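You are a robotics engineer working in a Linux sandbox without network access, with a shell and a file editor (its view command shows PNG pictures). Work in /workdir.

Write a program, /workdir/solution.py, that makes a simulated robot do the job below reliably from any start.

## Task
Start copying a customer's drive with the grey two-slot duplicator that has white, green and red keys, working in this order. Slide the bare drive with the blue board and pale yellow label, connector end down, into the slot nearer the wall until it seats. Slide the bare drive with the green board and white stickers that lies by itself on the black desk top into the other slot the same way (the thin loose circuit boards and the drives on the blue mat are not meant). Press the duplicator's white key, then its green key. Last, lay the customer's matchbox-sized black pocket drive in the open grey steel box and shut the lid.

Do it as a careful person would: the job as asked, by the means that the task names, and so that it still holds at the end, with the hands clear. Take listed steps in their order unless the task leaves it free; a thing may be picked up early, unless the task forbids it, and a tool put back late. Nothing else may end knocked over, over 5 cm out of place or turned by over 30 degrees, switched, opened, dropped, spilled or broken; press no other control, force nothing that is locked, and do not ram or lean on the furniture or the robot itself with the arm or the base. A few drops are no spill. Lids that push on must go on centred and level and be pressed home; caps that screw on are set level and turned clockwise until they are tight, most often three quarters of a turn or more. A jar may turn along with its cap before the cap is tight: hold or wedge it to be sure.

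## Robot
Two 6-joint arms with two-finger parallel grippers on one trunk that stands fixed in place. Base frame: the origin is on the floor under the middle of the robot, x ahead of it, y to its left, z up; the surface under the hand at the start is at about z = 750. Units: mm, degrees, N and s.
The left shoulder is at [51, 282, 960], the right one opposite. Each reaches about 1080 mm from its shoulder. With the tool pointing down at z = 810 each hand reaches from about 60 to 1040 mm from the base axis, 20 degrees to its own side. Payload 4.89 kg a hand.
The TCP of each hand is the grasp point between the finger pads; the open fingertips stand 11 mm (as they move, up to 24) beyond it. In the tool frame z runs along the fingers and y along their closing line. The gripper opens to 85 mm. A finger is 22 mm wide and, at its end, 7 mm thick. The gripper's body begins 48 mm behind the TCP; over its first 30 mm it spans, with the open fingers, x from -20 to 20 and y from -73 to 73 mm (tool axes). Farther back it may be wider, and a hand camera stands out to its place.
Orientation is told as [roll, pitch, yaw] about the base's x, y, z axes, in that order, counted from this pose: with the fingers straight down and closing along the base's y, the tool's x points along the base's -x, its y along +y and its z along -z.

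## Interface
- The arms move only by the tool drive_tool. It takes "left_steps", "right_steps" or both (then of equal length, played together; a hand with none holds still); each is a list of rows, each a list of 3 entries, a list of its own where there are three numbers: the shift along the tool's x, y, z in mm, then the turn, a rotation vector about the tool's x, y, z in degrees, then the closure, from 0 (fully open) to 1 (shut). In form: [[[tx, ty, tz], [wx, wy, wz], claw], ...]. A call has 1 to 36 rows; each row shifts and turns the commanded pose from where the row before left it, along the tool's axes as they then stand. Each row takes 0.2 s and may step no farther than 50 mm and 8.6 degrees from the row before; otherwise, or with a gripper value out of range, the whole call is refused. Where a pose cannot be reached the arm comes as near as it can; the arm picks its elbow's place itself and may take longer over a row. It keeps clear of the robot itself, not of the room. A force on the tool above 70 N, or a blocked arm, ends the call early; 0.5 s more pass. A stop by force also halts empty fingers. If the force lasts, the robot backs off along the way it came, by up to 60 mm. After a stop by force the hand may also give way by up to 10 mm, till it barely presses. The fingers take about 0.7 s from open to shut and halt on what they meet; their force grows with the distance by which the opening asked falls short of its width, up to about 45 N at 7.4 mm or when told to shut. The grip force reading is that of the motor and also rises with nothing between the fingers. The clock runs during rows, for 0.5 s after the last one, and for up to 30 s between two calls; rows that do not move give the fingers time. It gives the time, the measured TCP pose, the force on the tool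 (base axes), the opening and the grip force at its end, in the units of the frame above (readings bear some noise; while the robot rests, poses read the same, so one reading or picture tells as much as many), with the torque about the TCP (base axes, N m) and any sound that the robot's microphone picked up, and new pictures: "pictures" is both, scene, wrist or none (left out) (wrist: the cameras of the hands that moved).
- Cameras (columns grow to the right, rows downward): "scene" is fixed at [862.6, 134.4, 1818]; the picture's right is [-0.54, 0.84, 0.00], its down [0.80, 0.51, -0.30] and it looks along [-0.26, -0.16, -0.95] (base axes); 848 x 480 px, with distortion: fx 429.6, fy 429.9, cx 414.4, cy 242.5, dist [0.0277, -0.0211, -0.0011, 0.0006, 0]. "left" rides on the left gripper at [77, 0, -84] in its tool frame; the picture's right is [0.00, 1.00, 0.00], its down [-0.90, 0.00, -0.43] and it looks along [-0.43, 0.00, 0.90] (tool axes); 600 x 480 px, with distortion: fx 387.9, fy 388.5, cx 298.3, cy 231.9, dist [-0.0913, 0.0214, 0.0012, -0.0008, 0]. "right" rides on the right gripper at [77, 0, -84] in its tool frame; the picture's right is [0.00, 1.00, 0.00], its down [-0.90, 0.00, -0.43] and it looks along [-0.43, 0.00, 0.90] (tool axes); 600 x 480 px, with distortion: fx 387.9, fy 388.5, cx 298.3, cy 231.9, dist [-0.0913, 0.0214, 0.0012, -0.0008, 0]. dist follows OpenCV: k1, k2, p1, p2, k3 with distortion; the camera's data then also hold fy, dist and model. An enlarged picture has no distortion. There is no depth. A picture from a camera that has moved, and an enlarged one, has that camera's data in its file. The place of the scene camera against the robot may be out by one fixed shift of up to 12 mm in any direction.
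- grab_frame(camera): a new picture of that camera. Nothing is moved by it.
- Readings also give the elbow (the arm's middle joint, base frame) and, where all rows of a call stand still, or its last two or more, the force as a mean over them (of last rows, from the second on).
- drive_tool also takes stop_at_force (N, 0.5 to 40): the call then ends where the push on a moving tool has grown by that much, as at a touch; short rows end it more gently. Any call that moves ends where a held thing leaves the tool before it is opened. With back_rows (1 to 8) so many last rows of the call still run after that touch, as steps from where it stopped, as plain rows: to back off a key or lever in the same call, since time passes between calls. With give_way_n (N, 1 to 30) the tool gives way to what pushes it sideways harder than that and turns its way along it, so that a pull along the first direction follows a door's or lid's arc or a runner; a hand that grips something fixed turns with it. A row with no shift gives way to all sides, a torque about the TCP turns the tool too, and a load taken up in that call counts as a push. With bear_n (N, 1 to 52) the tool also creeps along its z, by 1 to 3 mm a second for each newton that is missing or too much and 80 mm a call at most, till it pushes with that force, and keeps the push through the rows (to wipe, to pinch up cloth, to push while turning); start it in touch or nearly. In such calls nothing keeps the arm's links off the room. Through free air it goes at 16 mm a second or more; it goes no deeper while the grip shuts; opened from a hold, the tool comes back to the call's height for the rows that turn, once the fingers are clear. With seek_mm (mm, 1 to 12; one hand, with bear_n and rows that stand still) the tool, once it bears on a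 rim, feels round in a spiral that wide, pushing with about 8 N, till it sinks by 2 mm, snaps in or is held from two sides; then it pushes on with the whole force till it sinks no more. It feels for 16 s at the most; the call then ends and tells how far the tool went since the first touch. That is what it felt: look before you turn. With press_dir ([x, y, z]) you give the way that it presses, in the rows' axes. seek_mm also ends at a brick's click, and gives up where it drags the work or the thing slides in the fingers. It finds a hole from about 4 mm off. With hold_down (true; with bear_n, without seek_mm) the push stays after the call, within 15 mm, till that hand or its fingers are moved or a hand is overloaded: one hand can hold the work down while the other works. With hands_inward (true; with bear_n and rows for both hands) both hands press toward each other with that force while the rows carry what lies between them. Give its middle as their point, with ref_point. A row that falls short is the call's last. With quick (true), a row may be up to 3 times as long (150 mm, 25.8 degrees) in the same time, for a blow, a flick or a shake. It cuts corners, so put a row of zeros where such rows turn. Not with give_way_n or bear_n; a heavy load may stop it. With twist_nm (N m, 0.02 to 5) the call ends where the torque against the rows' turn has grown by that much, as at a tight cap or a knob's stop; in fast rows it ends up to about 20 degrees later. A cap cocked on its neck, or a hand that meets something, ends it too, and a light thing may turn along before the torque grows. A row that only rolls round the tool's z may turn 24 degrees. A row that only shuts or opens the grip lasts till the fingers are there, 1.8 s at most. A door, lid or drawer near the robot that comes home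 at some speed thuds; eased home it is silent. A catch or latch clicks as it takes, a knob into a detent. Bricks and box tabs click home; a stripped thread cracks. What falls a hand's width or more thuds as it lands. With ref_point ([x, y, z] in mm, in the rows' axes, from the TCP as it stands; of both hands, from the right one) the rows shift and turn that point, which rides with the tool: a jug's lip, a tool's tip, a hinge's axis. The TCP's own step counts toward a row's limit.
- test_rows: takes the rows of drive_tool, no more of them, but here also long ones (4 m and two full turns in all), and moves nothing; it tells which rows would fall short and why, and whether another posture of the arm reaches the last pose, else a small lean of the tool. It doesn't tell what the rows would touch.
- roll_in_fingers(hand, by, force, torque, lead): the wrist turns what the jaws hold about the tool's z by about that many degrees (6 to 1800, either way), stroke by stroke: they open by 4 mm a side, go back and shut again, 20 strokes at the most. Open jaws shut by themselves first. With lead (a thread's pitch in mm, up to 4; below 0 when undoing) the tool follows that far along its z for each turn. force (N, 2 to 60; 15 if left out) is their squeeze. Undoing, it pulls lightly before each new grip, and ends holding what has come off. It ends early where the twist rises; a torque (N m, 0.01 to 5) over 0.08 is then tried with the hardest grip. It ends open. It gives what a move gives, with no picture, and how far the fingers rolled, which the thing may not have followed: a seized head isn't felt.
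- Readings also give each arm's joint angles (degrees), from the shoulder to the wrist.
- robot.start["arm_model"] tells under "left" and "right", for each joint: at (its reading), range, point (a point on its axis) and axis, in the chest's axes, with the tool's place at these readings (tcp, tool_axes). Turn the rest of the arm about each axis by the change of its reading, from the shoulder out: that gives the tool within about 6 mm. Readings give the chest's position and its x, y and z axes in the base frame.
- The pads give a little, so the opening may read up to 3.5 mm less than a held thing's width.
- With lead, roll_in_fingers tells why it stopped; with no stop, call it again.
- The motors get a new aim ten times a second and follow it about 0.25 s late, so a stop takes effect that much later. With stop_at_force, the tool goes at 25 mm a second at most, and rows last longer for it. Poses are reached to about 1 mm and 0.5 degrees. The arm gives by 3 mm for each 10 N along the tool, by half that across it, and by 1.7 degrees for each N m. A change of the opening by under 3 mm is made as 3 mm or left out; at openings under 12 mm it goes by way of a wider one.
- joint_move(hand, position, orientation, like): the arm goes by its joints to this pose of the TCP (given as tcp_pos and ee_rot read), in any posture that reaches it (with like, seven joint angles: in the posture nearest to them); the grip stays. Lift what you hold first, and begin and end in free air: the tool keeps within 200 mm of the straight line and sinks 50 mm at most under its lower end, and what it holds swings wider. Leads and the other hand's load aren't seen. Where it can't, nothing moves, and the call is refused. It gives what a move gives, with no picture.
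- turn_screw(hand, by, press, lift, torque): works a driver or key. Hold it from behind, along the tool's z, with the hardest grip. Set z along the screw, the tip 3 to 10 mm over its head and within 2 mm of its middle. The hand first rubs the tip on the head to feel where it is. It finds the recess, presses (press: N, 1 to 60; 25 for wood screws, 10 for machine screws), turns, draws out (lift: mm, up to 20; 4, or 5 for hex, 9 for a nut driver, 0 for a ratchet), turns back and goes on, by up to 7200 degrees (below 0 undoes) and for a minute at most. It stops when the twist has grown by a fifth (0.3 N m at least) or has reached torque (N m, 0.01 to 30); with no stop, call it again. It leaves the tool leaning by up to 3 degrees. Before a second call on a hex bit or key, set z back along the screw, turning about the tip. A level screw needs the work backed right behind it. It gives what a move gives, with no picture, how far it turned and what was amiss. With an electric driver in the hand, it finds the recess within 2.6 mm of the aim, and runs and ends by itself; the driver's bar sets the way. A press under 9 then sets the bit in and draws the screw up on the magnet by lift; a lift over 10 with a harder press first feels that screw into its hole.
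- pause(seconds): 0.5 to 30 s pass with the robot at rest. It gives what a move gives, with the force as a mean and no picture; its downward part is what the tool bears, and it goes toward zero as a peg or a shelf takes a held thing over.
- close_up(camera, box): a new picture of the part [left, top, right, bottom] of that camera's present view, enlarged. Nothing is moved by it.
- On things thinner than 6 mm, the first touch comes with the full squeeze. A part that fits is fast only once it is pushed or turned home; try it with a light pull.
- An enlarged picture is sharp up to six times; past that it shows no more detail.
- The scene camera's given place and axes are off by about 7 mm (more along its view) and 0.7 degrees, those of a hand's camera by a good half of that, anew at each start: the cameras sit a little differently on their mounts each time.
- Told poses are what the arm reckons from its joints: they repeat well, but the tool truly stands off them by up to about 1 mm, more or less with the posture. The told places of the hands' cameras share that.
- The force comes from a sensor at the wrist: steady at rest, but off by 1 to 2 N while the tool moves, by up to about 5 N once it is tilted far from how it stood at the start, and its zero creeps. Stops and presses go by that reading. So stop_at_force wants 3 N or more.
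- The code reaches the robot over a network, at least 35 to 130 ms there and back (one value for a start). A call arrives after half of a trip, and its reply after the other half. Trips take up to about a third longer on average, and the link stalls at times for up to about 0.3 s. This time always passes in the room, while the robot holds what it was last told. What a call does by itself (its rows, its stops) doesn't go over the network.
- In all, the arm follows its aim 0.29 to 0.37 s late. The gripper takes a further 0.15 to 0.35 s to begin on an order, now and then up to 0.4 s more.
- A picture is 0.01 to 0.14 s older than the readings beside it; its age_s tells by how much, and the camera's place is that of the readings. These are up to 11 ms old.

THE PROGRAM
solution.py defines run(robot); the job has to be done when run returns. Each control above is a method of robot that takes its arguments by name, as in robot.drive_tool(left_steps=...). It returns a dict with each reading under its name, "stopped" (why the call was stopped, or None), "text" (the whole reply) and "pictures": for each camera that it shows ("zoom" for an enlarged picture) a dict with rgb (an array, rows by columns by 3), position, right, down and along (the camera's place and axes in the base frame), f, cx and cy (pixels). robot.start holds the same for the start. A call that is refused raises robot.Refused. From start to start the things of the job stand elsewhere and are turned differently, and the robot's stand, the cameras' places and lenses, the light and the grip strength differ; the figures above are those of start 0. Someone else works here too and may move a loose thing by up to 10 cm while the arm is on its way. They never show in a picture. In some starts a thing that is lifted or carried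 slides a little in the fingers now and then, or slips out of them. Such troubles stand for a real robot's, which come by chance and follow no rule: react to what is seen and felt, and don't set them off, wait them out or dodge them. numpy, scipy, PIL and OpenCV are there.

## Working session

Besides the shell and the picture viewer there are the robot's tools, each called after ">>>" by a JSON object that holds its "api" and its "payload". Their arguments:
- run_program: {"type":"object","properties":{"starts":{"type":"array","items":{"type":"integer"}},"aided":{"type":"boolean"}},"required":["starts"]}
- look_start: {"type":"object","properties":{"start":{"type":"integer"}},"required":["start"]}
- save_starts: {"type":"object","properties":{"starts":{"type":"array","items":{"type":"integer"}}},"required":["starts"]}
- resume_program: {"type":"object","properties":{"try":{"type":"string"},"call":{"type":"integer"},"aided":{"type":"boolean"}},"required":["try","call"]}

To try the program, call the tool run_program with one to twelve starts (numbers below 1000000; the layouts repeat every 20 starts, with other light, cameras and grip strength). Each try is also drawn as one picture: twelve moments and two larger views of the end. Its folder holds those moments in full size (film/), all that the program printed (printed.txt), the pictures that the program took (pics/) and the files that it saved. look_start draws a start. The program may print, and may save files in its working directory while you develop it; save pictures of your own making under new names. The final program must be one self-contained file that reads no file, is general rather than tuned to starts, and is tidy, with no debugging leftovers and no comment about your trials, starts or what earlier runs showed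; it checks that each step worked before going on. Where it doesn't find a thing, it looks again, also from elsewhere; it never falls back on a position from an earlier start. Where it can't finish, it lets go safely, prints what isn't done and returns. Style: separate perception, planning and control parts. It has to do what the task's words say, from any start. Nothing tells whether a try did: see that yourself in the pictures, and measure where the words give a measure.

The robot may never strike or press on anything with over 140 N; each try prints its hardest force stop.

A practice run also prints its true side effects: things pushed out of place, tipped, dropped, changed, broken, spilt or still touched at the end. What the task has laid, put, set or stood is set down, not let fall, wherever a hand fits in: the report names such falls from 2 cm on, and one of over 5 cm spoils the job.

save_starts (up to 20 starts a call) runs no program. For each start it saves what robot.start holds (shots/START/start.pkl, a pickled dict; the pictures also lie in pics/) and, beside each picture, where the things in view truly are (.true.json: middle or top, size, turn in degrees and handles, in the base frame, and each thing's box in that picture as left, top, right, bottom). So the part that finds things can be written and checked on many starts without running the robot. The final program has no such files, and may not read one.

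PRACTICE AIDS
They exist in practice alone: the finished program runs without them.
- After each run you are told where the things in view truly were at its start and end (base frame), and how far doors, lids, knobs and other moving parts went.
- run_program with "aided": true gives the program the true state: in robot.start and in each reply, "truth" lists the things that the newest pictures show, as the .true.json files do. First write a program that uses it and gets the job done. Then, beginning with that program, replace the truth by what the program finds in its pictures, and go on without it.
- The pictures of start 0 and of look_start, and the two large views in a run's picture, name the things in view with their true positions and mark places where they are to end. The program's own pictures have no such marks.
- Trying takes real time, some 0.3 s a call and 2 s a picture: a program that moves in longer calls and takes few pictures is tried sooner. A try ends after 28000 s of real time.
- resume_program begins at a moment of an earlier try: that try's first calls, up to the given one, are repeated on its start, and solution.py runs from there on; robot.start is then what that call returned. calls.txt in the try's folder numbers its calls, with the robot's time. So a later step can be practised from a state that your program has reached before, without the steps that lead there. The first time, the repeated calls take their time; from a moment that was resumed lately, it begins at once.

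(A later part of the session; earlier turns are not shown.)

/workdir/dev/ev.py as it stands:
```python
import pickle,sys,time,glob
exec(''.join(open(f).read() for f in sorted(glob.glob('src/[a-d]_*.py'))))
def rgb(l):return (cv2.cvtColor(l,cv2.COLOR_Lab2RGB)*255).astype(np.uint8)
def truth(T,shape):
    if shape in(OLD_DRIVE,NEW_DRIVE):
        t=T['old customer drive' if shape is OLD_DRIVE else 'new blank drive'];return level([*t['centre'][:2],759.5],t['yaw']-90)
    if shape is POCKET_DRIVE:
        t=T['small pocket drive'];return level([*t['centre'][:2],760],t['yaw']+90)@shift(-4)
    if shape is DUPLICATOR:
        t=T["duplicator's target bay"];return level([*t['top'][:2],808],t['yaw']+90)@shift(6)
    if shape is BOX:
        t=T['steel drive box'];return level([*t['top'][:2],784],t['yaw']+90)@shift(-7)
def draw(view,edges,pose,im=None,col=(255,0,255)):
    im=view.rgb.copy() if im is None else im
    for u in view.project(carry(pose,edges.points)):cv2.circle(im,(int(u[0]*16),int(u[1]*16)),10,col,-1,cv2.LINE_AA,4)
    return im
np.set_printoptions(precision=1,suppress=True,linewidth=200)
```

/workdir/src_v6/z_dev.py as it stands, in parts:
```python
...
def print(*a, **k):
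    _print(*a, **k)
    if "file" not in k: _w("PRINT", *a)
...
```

View /workdir/pics/fin_both.png

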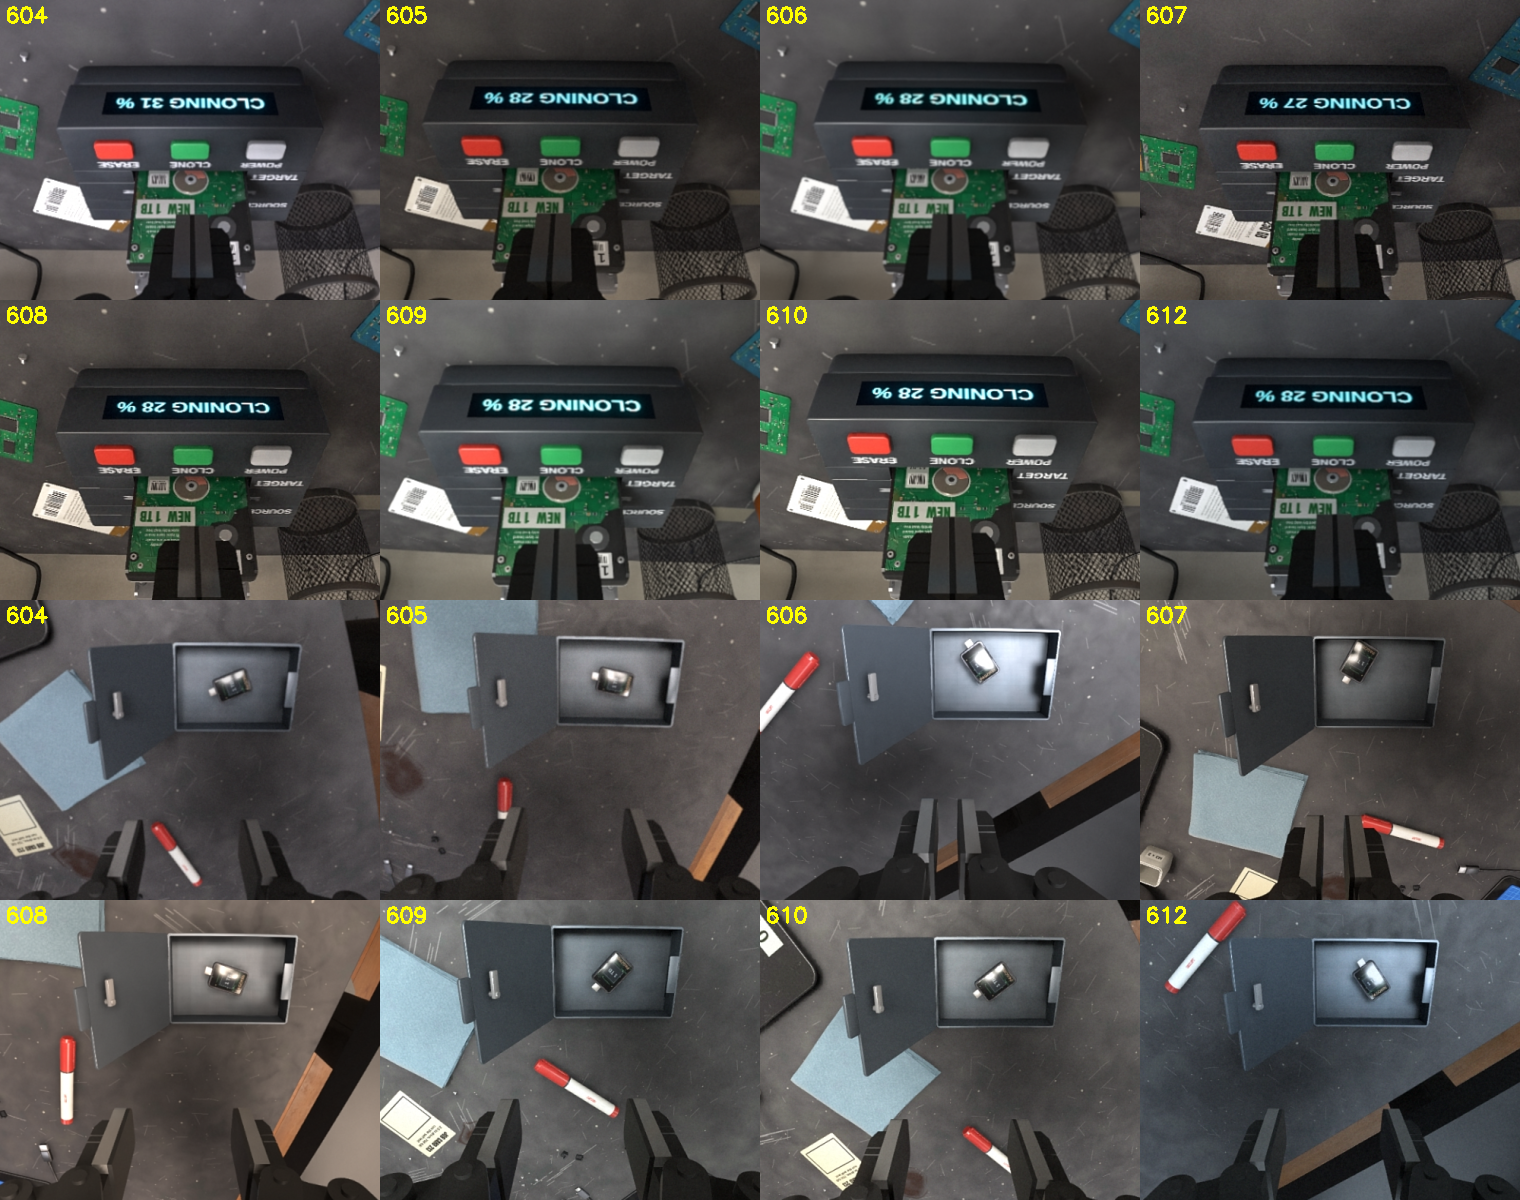

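View /workdir/pics/a.png

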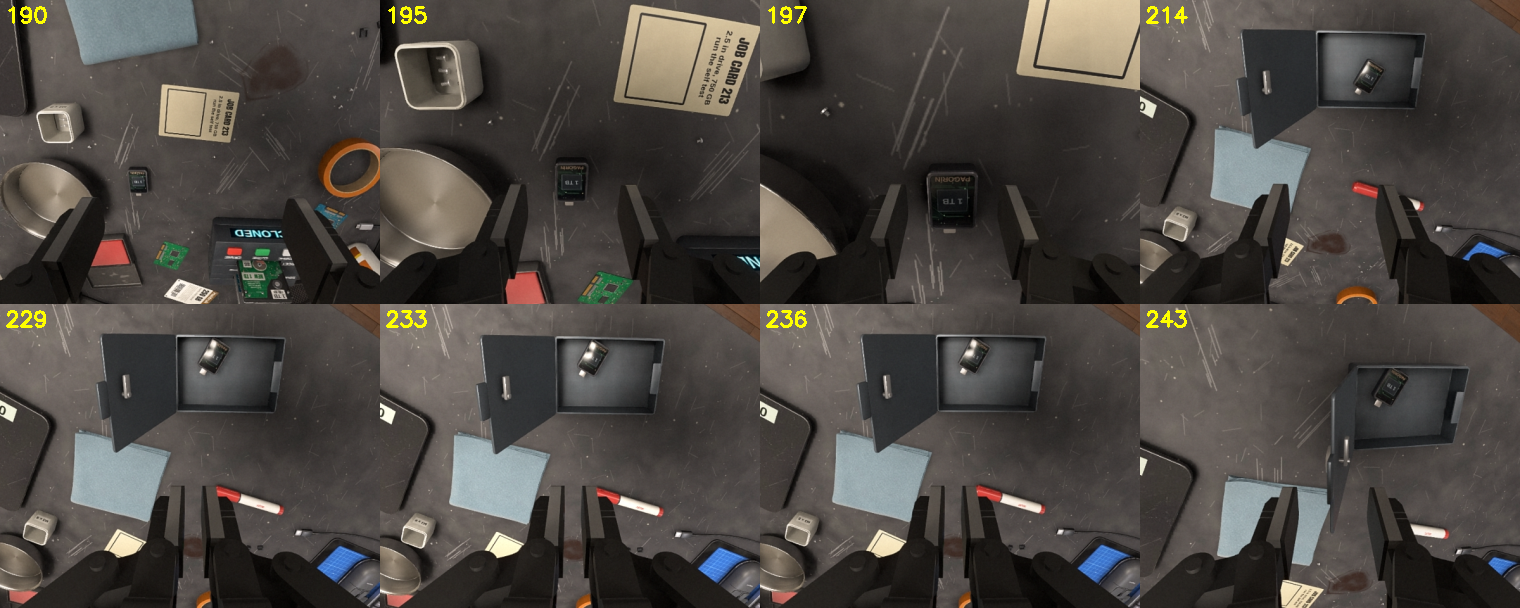

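```bash
cd /workdir; cp solution.py dev/final_v7.py; rm -rf src_v7; cp -r src src_v7; cat src/z_dev.py; cat dev/lg.sh; cat dev/monkey2.py; ./build.sh
```

```text
# ---- development logging (not part of the final program)
import pickle, traceback, sys, os, time, random
np.set_printoptions(precision=1, suppress=True, linewidth=220)
_LOG = open("log.txt", "w")
_S = dict(n=0, p=0, truth={}, pics=[], drop=None)
def _w(*a): print(*a, file=_LOG, flush=True)
def _stack():
    fr = sys._getframe(); names = []; hand = None
    while fr:
        if isinstance(fr.f_locals.get("self"), Hand) and hand is None: hand = fr.f_locals["self"]
        if fr.f_code.co_name not in ("_stack", "call", "call1", "play", "hold_still", "run", "_run", "<lambda>", "wrap", "<module>", "_run_code", "achieve", "go_to_any", "_run_module_as_main"): names.append(fr.f_code.co_name)
        fr = fr.f_back
    return names, hand
class _Robot:
    def __init__(s, r):
        s.r = r; s.start = r.start; s.Refused = r.Refused; s.note(r.start)
        if "scene" not in s.start["pictures"]: s.start = dict(s.start, pictures=s.grab_frame(camera="scene")["pictures"])
    def note(s, r):
        for t in r.get("truth") or []: _S["truth"][t["name"] + ("" if "centre" in t else "_top")] = t
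    def __getattr__(s, name):
        def call1(**kw):
            _S["n"] += 1
            r = getattr(s.r, name)(**kw); s.note(r)
            if r.get("pictures"): _S["p"] += 1
            if name == "drive_tool":
                k = "left" if "left_steps" in kw else "right"
                ex = [x for x in r["text"].split("\n") if not x.startswith(("left_", "right_", "chest", "t:", "stopped", "truth", "hardest", "stops so")) and "joints allow" not in x and "picture" not in x]
                names, _ = _stack()
                if "look" not in names[:2] or r["stopped"]: _w(f"#{_S['n']} t{r['t']:.0f} {k[0]} {'<'.join(names[:3])} n{len(kw[k+'_steps'])}", np.array(r[k + "_tcp_pos"]), np.array(r[k + "_ee_rot"]), "F", np.array(r.get(k + "_mean force", r[k + "_ft_force"])),
                   "gap", r[k + "_finger_gap"], r[k + "_grip_force"], ("STOP " + r["stopped"][8:60]) if r["stopped"] else "", *[x[:90] for x in ex])
            elif name == "test_rows" and "every row is in reach" not in r: _w(f"#{_S['n']} test", r["text"][28:110])
            return r
        def call(**kw):
            d = _S["drop"]
            if d and name == "drive_tool":
                names, hand = _stack(); key = hand.side + "_steps"
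                if hand.load and hand.load.shape is d[0] and d[1] in names[:3] and "look" not in names and len(kw[key]) >= d[3]:
                    _S["drop"] = _S["more"].pop(0) if _S.get("more") else None
                    k = max(1, int(d[2] * len(kw[key])) if d[2] > 0 else len(kw[key]) + d[2]); z = [0., 0., 0.]
                    k = min(k, 30); opened = max(0., 1 - (hand.gap + 7) / FULL_GAP)
                    later = [[a, b, opened] for a, b, _ in kw[key][k:k + 4]]; later += [[z, z, opened]] * (2 - len(later))
                    _w("DROP", d[0].name, d[1], k, "of", len(kw[key]))
                    r = call1(**{key: kw[key][:k] + later + [[z, z, kw[key][0][2]]] * 1})
                    return dict(r, stopped="stopped: the held thing left the tool")
            return call1(**kw)
        return call
def _truth(shape):
    T = _S["truth"]
    try:
        if shape in (OLD_DRIVE, NEW_DRIVE):
            t = T["old customer drive" if shape is OLD_DRIVE else "new blank drive"]
            return level([*t["centre"][:2], 759.5], t["yaw"] - 90) if t["tilt"] < 3 and t["centre"][2] < 757 else (t["centre"], t["yaw"], t["tilt"])
        if shape is POCKET_DRIVE:
            t = T["small pocket drive"]; return level([*t["centre"][:2], t["centre"][2] + 5], t["yaw"] + 90) @ shift(-4) if t["tilt"] < 3 else (t["centre"], t["yaw"], t["tilt"])
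        if shape is DUPLICATOR:
            t = T["duplicator's target bay_top"]; return level([*t["top"][:2], 808], t["yaw"] + 90) @ shift(6)
        if shape is BOX:
            t = T["steel drive box_top"]; return level([*t["top"][:2], 780.5], t["yaw"] + 90) @ shift(-7)
    except KeyError: return None
_confirm = confirm
def confirm(view, shape, guess, freedom=ON_DESK, expected=False):
    pose, score = _confirm(view, shape, guess, freedom, expected)
    if pose is not None or sys._getframe(1).f_code.co_name not in ("<genexpr>", "search", "confirm_fallen") or expected and sys._getframe(1).f_code.co_name == "confirm_fallen":
        face, over = shape.face_toward(view, guess)
        f = fit(view, face.edges, fit(view, face.edges, guess @ over, freedom, 5.).pose, freedom, 2.); T = _truth(shape); P = f.pose @ over
        _w("   ", f"p{_S['p']}", face.name, "OK" if pose is not None else "NO", f"like {likeness(view, face, f.pose):.2f} sup {f.support:.2f} shown {f.shown:.2f}",
           *(("err", step_between(T, P)) if isinstance(T, np.ndarray) else ("mid", carry(P, (0, 0, -4.75)), "X", P[:3, 0] * 57.3, "Z", P[:3, 2] * 57.3, "true", T)))
        _S["pics"].append((_S["p"], face.name, guess, f.pose, np.packbits(view.clear), view.pose))
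    return pose, score
def _logged(name):
    f = globals()[name]
    def wrap(*a, **k):
        r = f(*a, **k); _w("    ", name, "->", r); return r
    globals()[name] = wrap
for _n in ("calibrate_mount", "lid_angle", "read_display", "holds_pocket_drive", "has_moved", "is_hidden"): _logged(_n)
_nb = newly_at_walls
def newly_at_walls(*a):
    r = _nb(*a); _w("     newly_at_walls", None if r is None else r[:3, 3], _S["truth"].get("small pocket drive")); return r
_see_load = Hand.see_load
def see_load(self, view):
    before = self.load.pose; _see_load(self, view); _w("     slid", step_between(before, self.load.pose))
Hand.see_load = see_load
_survey = Hand.survey
def survey(self, place, *a):
    v = _survey(self, place, *a); _S.setdefault("surveys", []).append((_S["p"], np.array(place), np.packbits(v.clear), v.pose, dict(_S["truth"]))); return v
Hand.survey = survey
_take = Hand.grip
def _grip(self, shape, grip):
    _w("    ", shape.name, grip); return _take(self, shape, grip)
Hand.grip = _grip
_print = print
def print(*a, **k):
    _print(*a, **k)
    if "file" not in k: _w("PRINT", *a)
_run = run
def run(robot):
    try: _run(_Robot(robot))
    except Exception: _w(traceback.format_exc()); _print(traceback.format_exc()[-600:])
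    pickle.dump(_S["pics"], open("fits.pkl", "wb")); pickle.dump(_S.get("surveys", []), open("surveys.pkl", "wb"))
#!/bin/sh
# condensed log: lg.sh RUN [from] [to]
sed -n "${2:-1},${3:-9999}p" runs/$1*/log.txt | cut -c1-175 | grep -vE "is_hidden|open_to|set_out<(rise|survey|calibrate|inspect_dup|park)|duplicator OK|drive NO like 0.[0-4]|move<grip|move<let_go" | awk '/ test /{n++; if(n>1) next} !/ test /{if(n>1) print "   ..." n " tests"; n=0} /^    p/{if($1==last) next; last=$1} {print}'

def _run(robot):
    rnd = random.Random(str(robot.start["left_tcp_pos"]) + str(robot.start["pictures"]["scene"]["position"]))
    ph = "stow_pocket_drive"
    drops = [(POCKET_DRIVE, ph, rnd.choice([-5, -6]), 6), (POCKET_DRIVE, ph, rnd.choice([-4, -5]), 6), (POCKET_DRIVE, ph, -4, 6)]
    _S["drop"], _S["more"] = drops[0], drops[1:]
    job = Job(robot)
    def prep():
        job.right.park(); job.left.park()
        job.desk.last_seen.update(job.scout.overview([DUPLICATOR, OLD_DRIVE, NEW_DRIVE, POCKET_DRIVE, BOX])); job.right.calibrate()
    job.achieve("prep", prep)
    Scout.SWEEP = Scout.SWEEP[:1]
    job.ATTEMPTS = 1; lost = 0
    for i in range(8):
        if job.achieve("stow", job.stow_pocket_drive):
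            print("stowed"); job.ATTEMPTS = 3; print("lid", job.achieve("lid", job.shut_lid)); break
        lost += "not found" in open("log.txt").read().split("PRINT")[-1]
        if lost: break
1819 solution.py
```

>>> {"api": "run_program", "payload": {"starts": [606,607], "aided": true}}

```text
start 606: the program ran to its end; ended at 396 s after 230 calls; force stops 0; side effects: none; picture: runs/044_start606/film.png
truly, at the start (base frame, mm): old customer drive middle [850.0, 50.0, 755.0], turned 90.0 degrees; duplicator's source bay top [1048.0, 50.0, 772.0], turned -90.0 degrees; new blank drive middle [690.0, 90.0, 755.0], turned 90.0 degrees; duplicator's target bay top [1014.0, 50.0, 772.0], turned -90.0 degrees; duplicator power key middle [985.0, 94.0, 809.0], slid to -0.0 (shut 0.0, open 2.0); duplicator clone key middle [985.0, 50.0, 809.0], slid to -0.0 (shut 0.0, open 2.0); small pocket drive middle [854.0, -140.0, 755.0], turned -90.0 degrees; steel drive box top [396.0, -124.0, 753.0], turned -36.0 degrees; steel box lid middle [449.0, -53.0, 854.0], turned to 110.0 degrees (shut 0.0, open 110.0); kitchen scale middle [625.0, -355.0, 759.0], turned -97.0 degrees; kitchen scale tare button middle [533.0, -399.0, 769.0], slid to -0.0 (shut 0.0, open 2.0); box lock screw middle [460.0, -46.0, 898.0], turned to -0.0 degrees (shut 0.0, open 90.0); white screw pot middle [750.0, -235.0, 770.0], turned -90.0 degrees; rubber stamp middle [810.0, -415.0, 788.0], turned -85.0 degrees; folded blue wiping cloth middle [590.0, -135.0, 753.0], its own corners [[503.0, -71.0, 751.0], [503.0, -78.0, 753.0], [507.0, -76.0, 754.0], [511.0, -73.0, 756.0]], 27% lying open; marker pen middle [525.0, 90.0, 759.0], turned -84.0 degrees
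truly, at the end (base frame, mm): old customer drive middle [1047.0, 50.0, 822.0], turned -90.0 degrees; duplicator's source bay top [1048.0, 50.0, 772.0], turned -90.0 degrees; new blank drive middle [1014.0, 51.0, 822.0], turned -90.0 degrees; duplicator's target bay top [1014.0, 50.0, 772.0], turned -90.0 degrees; duplicator power key middle [985.0, 94.0, 809.0], slid to -0.0 (shut 0.0, open 2.0); duplicator clone key middle [985.0, 50.0, 809.0], slid to -0.0 (shut 0.0, open 2.0); steel drive box top [396.0, -124.0, 753.0], turned -36.0 degrees; steel box lid middle [390.0, -133.0, 786.0], turned to -0.0 degrees (shut 0.0, open 110.0); kitchen scale tare button middle [533.0, -399.0, 769.0], slid to -0.0 (shut 0.0, open 2.0); mouse menu button middle [625.0, 422.0, 787.0], slid to -0.0 (shut 0.0, open 1.0); mouse main button middle [624.0, 446.0, 787.0], slid to -0.0 (shut 0.0, open 1.0); keyboard right arrow key middle [564.0, 528.0, 771.0], slid to -0.0 (shut 0.0, open 3.0); black wireless mouse middle [599.0, 432.0, 772.0], turned -86.0 degrees; keyboard down arrow key middle [564.0, 547.0, 771.0], slid to -0.0 (shut 0.0, open 3.0); keyboard page down key middle [583.0, 528.0, 772.0], slid to -0.0 (shut 0.0, open 3.0); keyboard up arrow key middle [583.0, 547.0, 772.0], slid to -0.0 (shut 0.0, open 3.0)
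truly, parts that move: duplicator power key slides from 0 (shut) to 2 (open) mm: -0 at the start, -0 to 1.9 on the way, -0 at the end; duplicator clone key slides from 0 (shut) to 2 (open) mm: -0 at the start, -0 to 1.7 on the way, -0 at the end; steel box lid turns from 0 (shut) to 110 (open) degrees: 110 at the start, -0 to 110 on the way, -0 at the end; kitchen scale tare button slides from 0 (shut) to 2 (open) mm: -0 at the start, -0 to -0 on the way, -0 at the end; box lock screw turns from 0 (shut) to 90 (open) degrees: -0 at the start, -0 to -0 on the way, 0 at the end; mouse main button slides from 0 (shut) to 1 (open) mm: -0 at the start, -0 to -0 on the way, -0 at the end; mouse menu button slides from 0 (shut) to 1 (open) mm: -0 at the start, -0 to -0 on the way, -0 at the end; keyboard right arrow key slides from 0 (shut) to 3 (open) mm: -0 at the start, -0 to -0 on the way, -0 at the end
All steps are done.

start 607: the program ran to its end; ended at 585 s after 333 calls; force stops 0; side effects: none; picture: runs/044_start607/film.png
truly, at the start (base frame, mm): old customer drive middle [850.0, 50.0, 755.0], turned 90.0 degrees; duplicator's source bay top [1009.0, 51.0, 772.0], turned -93.0 degrees; new blank drive middle [690.0, 90.0, 755.0], turned 90.0 degrees; duplicator's target bay top [975.0, 52.0, 772.0], turned -93.0 degrees; duplicator power key middle [948.0, 98.0, 809.0], slid to -0.0 (shut 0.0, open 2.0); duplicator clone key middle [946.0, 54.0, 809.0], slid to -0.0 (shut 0.0, open 2.0); small pocket drive middle [854.0, -140.0, 755.0], turned -90.0 degrees; steel drive box top [356.0, -58.0, 753.0], turned -155.0 degrees; steel box lid middle [394.0, -138.0, 854.0], turned to 110.0 degrees (shut 0.0, open 110.0); box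 lock screw middle [395.0, -152.0, 898.0], turned to -0.0 degrees (shut 0.0, open 90.0); marker pen middle [525.0, 90.0, 759.0], turned -84.0 degrees; black adapter plug middle [545.0, 244.0, 754.0], turned -160.0 degrees; black rubber bumper middle [620.0, 180.0, 753.0], turned -60.0 degrees; black rubber bumper middle [632.0, 158.0, 753.0], turned 10.0 degrees; free grey cable end middle [677.0, 245.0, 753.0], turned 172.0 degrees; folded blue wiping cloth middle [590.0, -135.0, 753.0], its own corners [[503.0, -71.0, 751.0], [503.0, -78.0, 753.0], [507.0, -76.0, 754.0], [511.0, -73.0, 756.0]], 27% lying open
truly, at the end (base frame, mm): old customer drive middle [1008.0, 51.0, 822.0], turned -93.0 degrees; new blank drive middle [974.0, 52.0, 822.0], turned -93.0 degrees; duplicator power key middle [948.0, 98.0, 809.0], slid to -0.0 (shut 0.0, open 2.0); duplicator clone key middle [946.0, 54.0, 809.0], slid to -0.0 (shut 0.0, open 2.0); small pocket drive middle [357.0, -52.0, 757.0], turned -90.0 degrees; steel drive box top [356.0, -58.0, 753.0], turned -155.0 degrees; steel box lid middle [352.0, -49.0, 786.0], turned to -0.0 degrees (shut 0.0, open 110.0); kitchen scale tare button middle [533.0, -399.0, 769.0], slid to -0.0 (shut 0.0, open 2.0); mouse menu button middle [625.0, 422.0, 787.0], slid to -0.0 (shut 0.0, open 1.0); mouse main button middle [624.0, 446.0, 787.0], slid to -0.0 (shut 0.0, open 1.0); keyboard right arrow key middle [564.0, 529.0, 771.0], slid to -0.0 (shut 0.0, open 3.0); black wireless mouse middle [599.0, 432.0, 772.0], turned -86.0 degrees; keyboard down arrow key middle [564.0, 548.0, 771.0], slid to -0.0 (shut 0.0, open 3.0); keyboard page down key middle [583.0, 528.0, 772.0], slid to -0.0 (shut 0.0, open 3.0); keyboard up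 arrow key middle [583.0, 547.0, 772.0], slid to -0.0 (shut 0.0, open 3.0); keyboard left arrow key middle [564.0, 567.0, 771.0], slid to -0.0 (shut 0.0, open 3.0)
truly, parts that move: duplicator power key slides from 0 (shut) to 2 (open) mm: -0 at the start, -0 to 1.8 on the way, -0 at the end; duplicator clone key slides from 0 (shut) to 2 (open) mm: -0 at the start, -0 to 1.8 on the way, -0 at the end; steel box lid turns from 0 (shut) to 110 (open) degrees: 110 at the start, -0 to 110 on the way, -0 at the end; box lock screw turns from 0 (shut) to 90 (open) degrees: -0 at the start, -0 to -0 on the way, 0 at the end; kitchen scale tare button slides from 0 (shut) to 2 (open) mm: -0 at the start, -0 to -0 on the way, -0 at the end; mouse menu button slides from 0 (shut) to 1 (open) mm: -0 at the start, -0 to -0 on the way, -0 at the end; mouse main button slides from 0 (shut) to 1 (open) mm: -0 at the start, -0 to -0 on the way, -0 at the end; keyboard right arrow key slides from 0 (shut) to 3 (open) mm: -0 at the start, -0 to -0 on the way, -0 at the end
Setback while trying to seat the blue drive in the far slot: the blue drive slipped out of the fingers
Setback while trying to seat the green drive in the near slot: the green drive slipped out of the fingers
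Setback while trying to seat the green drive in the near slot: the green drive slipped out of the fingers
Setback while trying to press the white key: the display reads STANDBY
All steps are done.
```

```bash
cd /workdir; n=$(grep -n "display reads" runs/044_start607/log.txt | cut -d: -f1); sed -n "$((n-24)),$((n+26))p" runs/044_start607/log.txt | cut -c1-190
```

```text
#194 t373 l feel<push_home<load_drive n25 [960.1  54.2 834.9] [ -0.2 -55.7  -2.3] F [0.6 1.2 1.3] gap 69.7 36.7 STOP in row 16 (left hand): the force on the tool changed
#195 t375 l open_to<let_go<push_home n3 [960.2  54.2 833.8] [ -0.2 -55.7  -2.3] F [-0.1  0.7  0.4] gap 84.1 0.0 
#196 t376 l move<let_go<push_home n5 [923.3  56.  859.8] [ -0.2 -55.2  -2.4] F [0.6 1.3 0. ] gap 84.1 0.1 
#198 t378 l move<set_out<rise n2 [923.4  56.  906.4] [ -0.2 -55.1  -2.4] F [ 0.1  0.8 -0.7] gap 84.1 0.0 
#200 t379 l move<set_out<inspect_duplicator n5 [898.3  57.5 906.8] [ -0.1 -28.2  -2.6] F [ 0.  -0.5  0. ] gap 84.1 0.0 
    p38 duplicator OK like 0.84 sup 0.60 shown 0.65 err [ 1.8  2.  -0.2  0.   0.1  0.2]
    p38 duplicator OK like 0.84 sup 0.60 shown 0.65 err [ 1.8  2.  -0.2  0.   0.1  0.2]
    p38 green drive OK like 0.83 sup 0.82 shown 0.55 mid [976.7  53.3 822.4] X [ -1.4   0.1 -57.3] Z [-57.2   2.7   1.4] true ([974.0, 52.0, 822.0], -93.0, 90)
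#203 t382 l move<set_out<inspect_duplicator n2 [898.5  57.4 905.9] [ -0.1 -28.2  -2.7] F [0.  0.3 0.5] gap 84.1 0.0 
    p39 duplicator OK like 0.83 sup 0.55 shown 0.65 err [ 1.8  2.1 -0.2  0.   0.1  0.2]
    p39 duplicator OK like 0.83 sup 0.55 shown 0.65 err [ 1.8  2.1 -0.2  0.   0.1  0.2]
     read_display -> STANDBY
#205 t386 l open_to<press_key n3 [898.5  57.5 905.9] [ -0.1 -28.2  -2.6] F [0.  0.2 0.3] gap 0.0 29.9 
#206 t387 l move<press_key n3 [939.1 100.7 871.4] [  0.6 -47.7  -3.6] F [-0.3  0.3  0.8] gap 0.0 30.6 
    p40 duplicator OK like 0.75 sup 0.59 shown 0.53 err [-0.5  1.   2.1 -0.  -0.   0.3]
    p40 duplicator OK like 0.75 sup 0.60 shown 0.53 err [-0.5  1.   2.1 -0.  -0.   0.3]
#208 t389 l move<press_key n3 [936.5  98.1 843.5] [ -0.5 -48.2  -2.2] F [ 0.1  0.4 -0.1] gap 0.0 30.5 
#209 t393 l feel<press_key n18 [937.8  98.  834. ] [  0.1 -48.   -2.6] F [0.2 0.6 2.2] gap 0.0 30.9 STOP in row 16 (left hand): the force on the tool changed heard: click
#210 t395 l move<press_key n3 [936.2  99.8 860.1] [  0.1 -48.   -3.2] F [-0.2  0.2 -0.3] gap 0.0 30.5 
#212 t396 l move<set_out<rise n2 [936.   99.8 908.2] [  0.1 -47.9  -3.1] F [-0.2  0.8  0. ] gap 0.0 30.3 
#214 t397 l move<set_out<inspect_duplicator n4 [896.5  56.1 908.4] [ -0.1 -28.2  -2.7] F [ 0.3  0.1 -0.4] gap 0.0 30.8 
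    p41 duplicator OK like 0.84 sup 0.57 shown 0.65 err [ 1.9  2.  -0.3  0.   0.1  0.2]
    p41 duplicator OK like 0.84 sup 0.57 shown 0.65 err [ 1.9  2.  -0.3  0.   0.1  0.2]
     read_display -> STANDBY
PRINT Setback while trying to press the white key: the display reads STANDBY
#217 t400 l move<set_out<rise n3 [896.5  56.1 999.3] [ -0.1 -28.1  -2.7] F [ 0.3 -0.3 -0.7] gap 0.0 30.6 
#219 t402 l move<set_out<inspect_duplicator n4 [899.2  57.8 906.3] [ -0.1 -28.1  -2.7] F [0.1 0.1 0.1] gap 0.0 30.7 
    p42 duplicator OK like 0.84 sup 0.56 shown 0.65 err [ 1.8  1.9 -0.4  0.   0.1  0.2]
    p42 duplicator OK like 0.84 sup 0.56 shown 0.65 err [ 1.8  1.9 -0.4  0.   0.1  0.2]
     read_display -> STANDBY
#221 t404 l open_to<press_key n3 [899.2  57.9 906.2] [ -0.1 -28.   -2.7] F [ 0.4 -0.2  0.3] gap 0.0 30.3 
#222 t406 l move<press_key n3 [939.4 100.2 871.5] [  0.1 -48.1  -2.8] F [-0.2  1.1 -0.6] gap 0.0 29.9 
    p43 duplicator OK like 0.74 sup 0.61 shown 0.53 err [ 0.1  1.3  1.6 -0.1 -0.   0.2]
    p43 duplicator OK like 0.74 sup 0.61 shown 0.53 err [ 0.1  1.3  1.6 -0.1 -0.   0.2]
#224 t408 l move<press_key n3 [936.3  98.8 843.7] [  0.1 -48.1  -2.8] F [ 0.3 -0.2  0. ] gap 0.0 30.3 
#225 t412 l feel<press_key n18 [936.6  98.8 834.2] [  0.2 -48.1  -2.9] F [-0.1  0.   2.6] gap 0.0 31.1 STOP in row 15 (left hand): the force on the tool changed heard: click
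#226 t413 l move<press_key n3 [937.3  99.8 860. ] [ -0.3 -47.7  -2.5] F [-0.5  0.3  0. ] gap 0.0 30.4 
#228 t414 l move<set_out<rise n2 [937.3  99.3 907.4] [ -0.3 -47.7  -2.5] F [-0.8  0.1 -0.3] gap 0.0 30.5 
#230 t416 l move<set_out<inspect_duplicator n4 [896.5  56.6 907.3] [  0.3 -27.9  -2.9] F [ 0.1 -0.1  0. ] gap 0.0 31.3 
    p44 duplicator OK like 0.84 sup 0.57 shown 0.65 err [ 1.7  2.  -0.1  0.   0.1  0.2]
    p44 duplicator OK like 0.84 sup 0.57 shown 0.65 err [ 1.8  2.  -0.1  0.   0.1  0.2]
     read_display -> READY
#233 t418 l move<set_out<inspect_duplicator n2 [898.9  57.3 906.3] [  0.2 -28.   -2.9] F [ 0.  -0.4 -0.6] gap 0.0 30.1 
    p45 duplicator OK like 0.84 sup 0.58 shown 0.65 err [ 1.8  2.  -0.2  0.   0.1  0.2]
    p45 duplicator OK like 0.84 sup 0.58 shown 0.65 err [ 1.8  2.  -0.2  0.   0.1  0.2]
     read_display -> READY
#235 t420 l open_to<press_key n3 [898.9  57.3 906.5] [  0.2 -28.   -2.9] F [ 0.1 -0.5 -0.6] gap 0.0 31.0 
#236 t422 l move<press_key n3 [936.9  56.4 870. ] [  0.  -47.9  -2.8] F [-0.3  0.1  0.6] gap 0.0 31.1 
    p46 duplicator OK like 0.67 sup 0.66 shown 0.57 err [ 2.2  2.3  0.5 -0.  -0.   0.3]
    p46 duplicator OK like 0.83 sup 0.46 shown 0.57 err [ 9.6  2.3  0.4 -0.   0.   0.3]
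#238 t424 l move<press_key n3 [937.2  55.6 844.3] [ -0.6 -48.2  -2.4] F [0.1 1.1 0.2] gap 0.0 30.5 
```

```bash
cd /workdir; cat > dev/rivals.py <<'EOF'
import glob, re, sys, numpy as np
for pre in sys.argv[1:]:
  for f in sorted(glob.glob(f'runs/{pre}_*/log.txt')):
    lines = open(f).read().split('\n'); ctx=''
    for i,l in enumerate(lines):
        if l.startswith('#') and ' test ' not in l: ctx=l.split()[3]
        m = re.match(r'\s+(p\d+) duplicator (OK|NO) like (\S+) sup (\S+) shown (\S+) err \[(.*)\]', l)
        n = re.match(r'\s+(p\d+) duplicator (OK|NO) like (\S+) sup (\S+) shown (\S+) err \[(.*)\]', lines[i+1]) if m else None
        if m and n and m[1]==n[1] and int(m[1][1:])>8:
            e1,e2=(np.array(k[6].split(),float) for k in (m,n))
            if np.linalg.norm(e1[:2]-e2[:2])>2.5:
                s=[float(k[3])*float(k[4])*float(k[5]) for k in (m,n)]
                print(f[5:17], m[1], ctx[:28], '|', m[2], m[3], m[4], f'{s[0]:.2f}', e1[:3], '|', n[2], n[3], n[4], f'{s[1]:.2f}', e2[:3])
EOF
python dev/rivals.py 038 040 041 044; echo; grep -c "reads" runs/*/printed.txt | grep -v ":0"; ls dev; cat dev/show.py
```

```text
038_start311 p10 move<set_out<inspect_duplica | OK 0.55 0.53 0.29 [ 0.6  8.7 -0.9] | OK 0.84 0.70 0.59 [ 0.2  0.2 -0.6]
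040_start211 p10 move<set_out<inspect_duplica | OK 0.57 0.56 0.32 [ 1.3  9.6 -0.5] | OK 0.84 0.75 0.63 [ 1.3  1.4 -0.4]
044_start607 p46 move<press_key | OK 0.67 0.66 0.25 [2.2 2.3 0.5] | OK 0.83 0.46 0.22 [9.6 2.3 0.4]

runs/044_start607/printed.txt:1
B.pkl
D.pkl
R26.npy
R29.npy
R30.npy
base.py
cal.py
col.py
collect.py
crop.py
disp.py
ev.py
exp2.py
exp3.py
exp4.py
exp5.py
final_v7.py
flip.py
kin.py
lg.sh
lib.py
mean.pkl
monkey.py
monkey2.py
mont.py
pd.py
res1.py
res2.py
rivals.py
show.py
sub.py
t1.py
t10.py
t11.py
t12.py
t13.py
t14.py
t15.py
t16.py
t17.py
t18.py
t19.py
t2.py
t20.py
t21.py
t22.py
t23.py
t24.py
t25.py
t26.py
t27.py
t28.py
t29.py
t3.py
t30.py
t31.py
t32.py
t33.py
t34.py
t35.py
t36.py
t37.py
t38.py
t39.py
t4.py
t40.py
t41.py
t42.py
t5.py
t6.py
t7.py
t8.py
t9.py
tab2.py
x20.npy
# show.py run n1 n2 ... : pictures of these calls with the fitted edges
exec(open('dev/ev.py').read())
import json,os
from PIL import Image
def load(run,n):
    fs=[f for f in sorted(glob.glob(f'{run}/pics/*.png'),key=lambda f:int(os.path.basename(f).split('_')[0])) if not os.path.basename(f).startswith('000')][n-1:]
    p=json.load(open(fs[0][:-4]+'.json'));p['rgb']=np.array(Image.open(fs[0]).convert('RGB'));return p
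def view_of(run,n,pose=None,clear=None):
    v=View(load(run,n))
    if pose is not None:v.pose=pose
    if clear is not None:v.clear=np.unpackbits(clear).reshape(v.clear.shape)
    return v
SH={s.name:s for s in(OLD_DRIVE,NEW_DRIVE,POCKET_DRIVE,DUPLICATOR,BOX,COVER,POCKET_BACK,SHUT_BOX)}
if __name__=='__main__':
    run=glob.glob('runs/'+sys.argv[1]+'*')[0];F=pickle.load(open(run+'/fits.pkl','rb'));ims=[]
    for n in map(int,sys.argv[2:]):
        im=load(run,n)['rgb'].copy()
        for m,name,g,p,c,vp in F:
            if m==n:
                v=view_of(run,n,vp,c);im=draw(v,SH[name].edges,p,im)
                im[(v.clear-cv2.erode(v.clear,np.ones((3,3))))>0]=255,255,0
        cv2.putText(im,str(n),(5,20),0,.7,(255,255,0),2);ims.append(cv2.resize(im,(600,480)) if im.shape[1]!=600 else im)
    c=min(3,len(ims));ims+=[ims[0]*0]*(-len(ims)%c)
    cv2.imwrite('pics/a.png',np.vstack([np.hstack(ims[i:i+c]) for i in range(0,len(ims),c)])[...,::-1])
```

```bash
cd /workdir; python dev/show.py 044_start607 45 46 43; grep -h -A2 "move<press_key" runs/0{38,41,44}_*/log.txt | grep "duplicator" | awk '{k=$1; if(k!=last) print; last=k}' | cut -c1-100 | sort -k5 | head -50
```

```text
    p28 duplicator OK like 0.63 sup 0.68 shown 0.57 err [ 0.6 -0.4  0.9  0.  -0.1  0.3]
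    p29 duplicator OK like 0.64 sup 0.62 shown 0.58 err [-0.3  0.2  0.2 -0.  -0.1  0.1]
    p25 duplicator OK like 0.65 sup 0.56 shown 0.60 err [ 0.8 -1.3 -0.4 -0.  -0.1  0.2]
    p28 duplicator OK like 0.66 sup 0.54 shown 0.64 err [ 0.7 -0.8 -0.7 -0.  -0.1  0.1]
    p32 duplicator OK like 0.66 sup 0.67 shown 0.59 err [-0.1  0.2  0.4  0.  -0.1  0.2]
    p32 duplicator OK like 0.67 sup 0.59 shown 0.57 err [-1.5  0.2  1.  -0.1  0.  -0.1]
    p25 duplicator OK like 0.67 sup 0.66 shown 0.52 err [-1.6 -1.3  2.3 -0.   0.   0.3]
    p46 duplicator OK like 0.67 sup 0.66 shown 0.57 err [ 2.2  2.3  0.5 -0.  -0.   0.3]
    p25 duplicator OK like 0.67 sup 0.67 shown 0.56 err [ 0.7 -0.4 -0.3 -0.  -0.  -0.2]
    p28 duplicator OK like 0.68 sup 0.51 shown 0.64 err [-0.  -0.1  0.  -0.1  0.   0.2]
    p28 duplicator OK like 0.68 sup 0.58 shown 0.58 err [ 0.3  0.1  0.1 -0.   0.1  0.4]
    p25 duplicator OK like 0.68 sup 0.60 shown 0.59 err [-0.1 -0.7  0.1 -0.1  0.   0.3]
    p28 duplicator OK like 0.68 sup 0.65 shown 0.65 err [ 0.1 -0.5 -0.6  0.1 -0.   0.2]
    p26 duplicator OK like 0.68 sup 0.66 shown 0.58 err [-0.7 -0.5  0.3  0.   0.   0.4]
    p29 duplicator OK like 0.68 sup 0.66 shown 0.63 err [ 0.5  0.   0.1  0.  -0.1  0.2]
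    p29 duplicator OK like 0.68 sup 0.68 shown 0.64 err [-0.   0.3  0.   0.  -0.1  0.2]
    p28 duplicator OK like 0.68 sup 0.69 shown 0.61 err [ 0.3  0.6  0.2 -0.1 -0.   0.4]
    p28 duplicator OK like 0.68 sup 0.72 shown 0.64 err [ 0.8 -0.3 -0.3 -0.1 -0.1 -0.3]
    p30 duplicator OK like 0.69 sup 0.63 shown 0.59 err [-0.2  0.1  0.3 -0.1  0.1  0.2]
    p31 duplicator OK like 0.69 sup 0.64 shown 0.64 err [ 0.4  0.6 -0.1  0.   0.   0.4]
    p32 duplicator OK like 0.69 sup 0.67 shown 0.64 err [ 0.2  0.2 -0.4 -0.   0.   0.3]
    p25 duplicator OK like 0.69 sup 0.68 shown 0.55 err [-0.7  0.1  1.1 -0.   0.1  0.6]
    p33 duplicator OK like 0.69 sup 0.68 shown 0.65 err [ 0.1 -0.9 -0.8  0.  -0.   0.1]
    p33 duplicator OK like 0.70 sup 0.60 shown 0.64 err [ 0.4  0.2 -0.1 -0.  -0.   0.4]
    p28 duplicator OK like 0.70 sup 0.61 shown 0.64 err [ 0.2  0.4 -0.2  0.  -0.   0.2]
    p29 duplicator OK like 0.70 sup 0.62 shown 0.54 err [-2.8 -0.5  1.5 -0.1  0.1 -0.1]
    p31 duplicator OK like 0.70 sup 0.68 shown 0.64 err [ 0.3 -0.7 -0.4 -0.1  0.   0.2]
    p28 duplicator OK like 0.70 sup 0.69 shown 0.65 err [ 0.4 -0.3 -0.2 -0.  -0.   0.2]
    p28 duplicator OK like 0.70 sup 0.77 shown 0.57 err [ 0.5  0.7  1.8  0.1 -0.1  0.2]
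    p26 duplicator OK like 0.71 sup 0.66 shown 0.53 err [-0.6 -0.8  0.8 -0.   0.1  0.4]
    p25 duplicator OK like 0.73 sup 0.59 shown 0.60 err [-1.6 -1.2  0.4  0.   0.1  0.3]
    p28 duplicator OK like 0.73 sup 0.64 shown 0.59 err [-1.2 -1.4  0.6 -0.   0.1  0.4]
    p29 duplicator OK like 0.73 sup 0.67 shown 0.51 err [-0.9 -0.6  0.6 -0.   0.1  0.5]
    p25 duplicator OK like 0.73 sup 0.70 shown 0.52 err [-1.4  0.2  2.9  0.1  0.1  0.3]
    p43 duplicator OK like 0.74 sup 0.61 shown 0.53 err [ 0.1  1.3  1.6 -0.1 -0.   0.2]
    p30 duplicator OK like 0.74 sup 0.61 shown 0.59 err [-1.4 -1.6  0.2  0.   0.1  0.2]
    p25 duplicator OK like 0.74 sup 0.64 shown 0.59 err [-1.2 -1.1  0.6 -0.1  0.1  0.2]
    p25 duplicator OK like 0.75 sup 0.57 shown 0.56 err [-1.6 -0.6  0.8 -0.  -0.   0.2]
    p40 duplicator OK like 0.75 sup 0.59 shown 0.53 err [-0.5  1.   2.1 -0.  -0.   0.3]
#115 t225 l move<set_out<inspect_duplicator n4 [895.3  54.9 908.3] [  0.  -28.1  -2.5] F [ 0.4 -0.2 
#214 t397 l move<set_out<inspect_duplicator n4 [896.5  56.1 908.4] [ -0.1 -28.2  -2.7] F [ 0.3  0.1 
#230 t416 l move<set_out<inspect_duplicator n4 [896.5  56.6 907.3] [  0.3 -27.9  -2.9] F [ 0.1 -0.1 
#129 t242 l move<set_out<inspect_duplicator n4 [896.9  55.2 906.9] [  0.  -28.1  -2.7] F [ 0.4 -0.1 
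#244 t432 l move<set_out<inspect_duplicator n4 [898.3  57.6 906.7] [  0.1 -28.   -2.9] F [-0.3 -0.1 
#112 t231 l move<set_out<inspect_duplicator n4 [915.3  -4.4 908.2] [ -0.3 -28.   -4.4] F [ 0.5 -0.2 
#126 t249 l move<set_out<inspect_duplicator n4 [917.   -2.7 906.4] [ -0.1 -28.3  -4.9] F [ 0.7 -0.8 
#114 t224 l move<set_out<inspect_duplicator n4 [917.2  -5.4 905.8] [  0.  -28.1  -4.8] F [ 0.5 -0.8 
#128 t242 l move<set_out<inspect_duplicator n4 [917.5  -4.4 905.7] [  0.  -28.1  -4.7] F [ 0.1 -0.6 
#144 t268 l move<set_out<inspect_duplicator n4 [921.5   0.  907.2] [ -0.2 -27.8 -10.7] F [-1.   1.  
#130 t251 l move<set_out<inspect_duplicator n4 [922.3   0.3 906. ] [  0.1 -28.  -11.4] F [-1.2  0.3 
```

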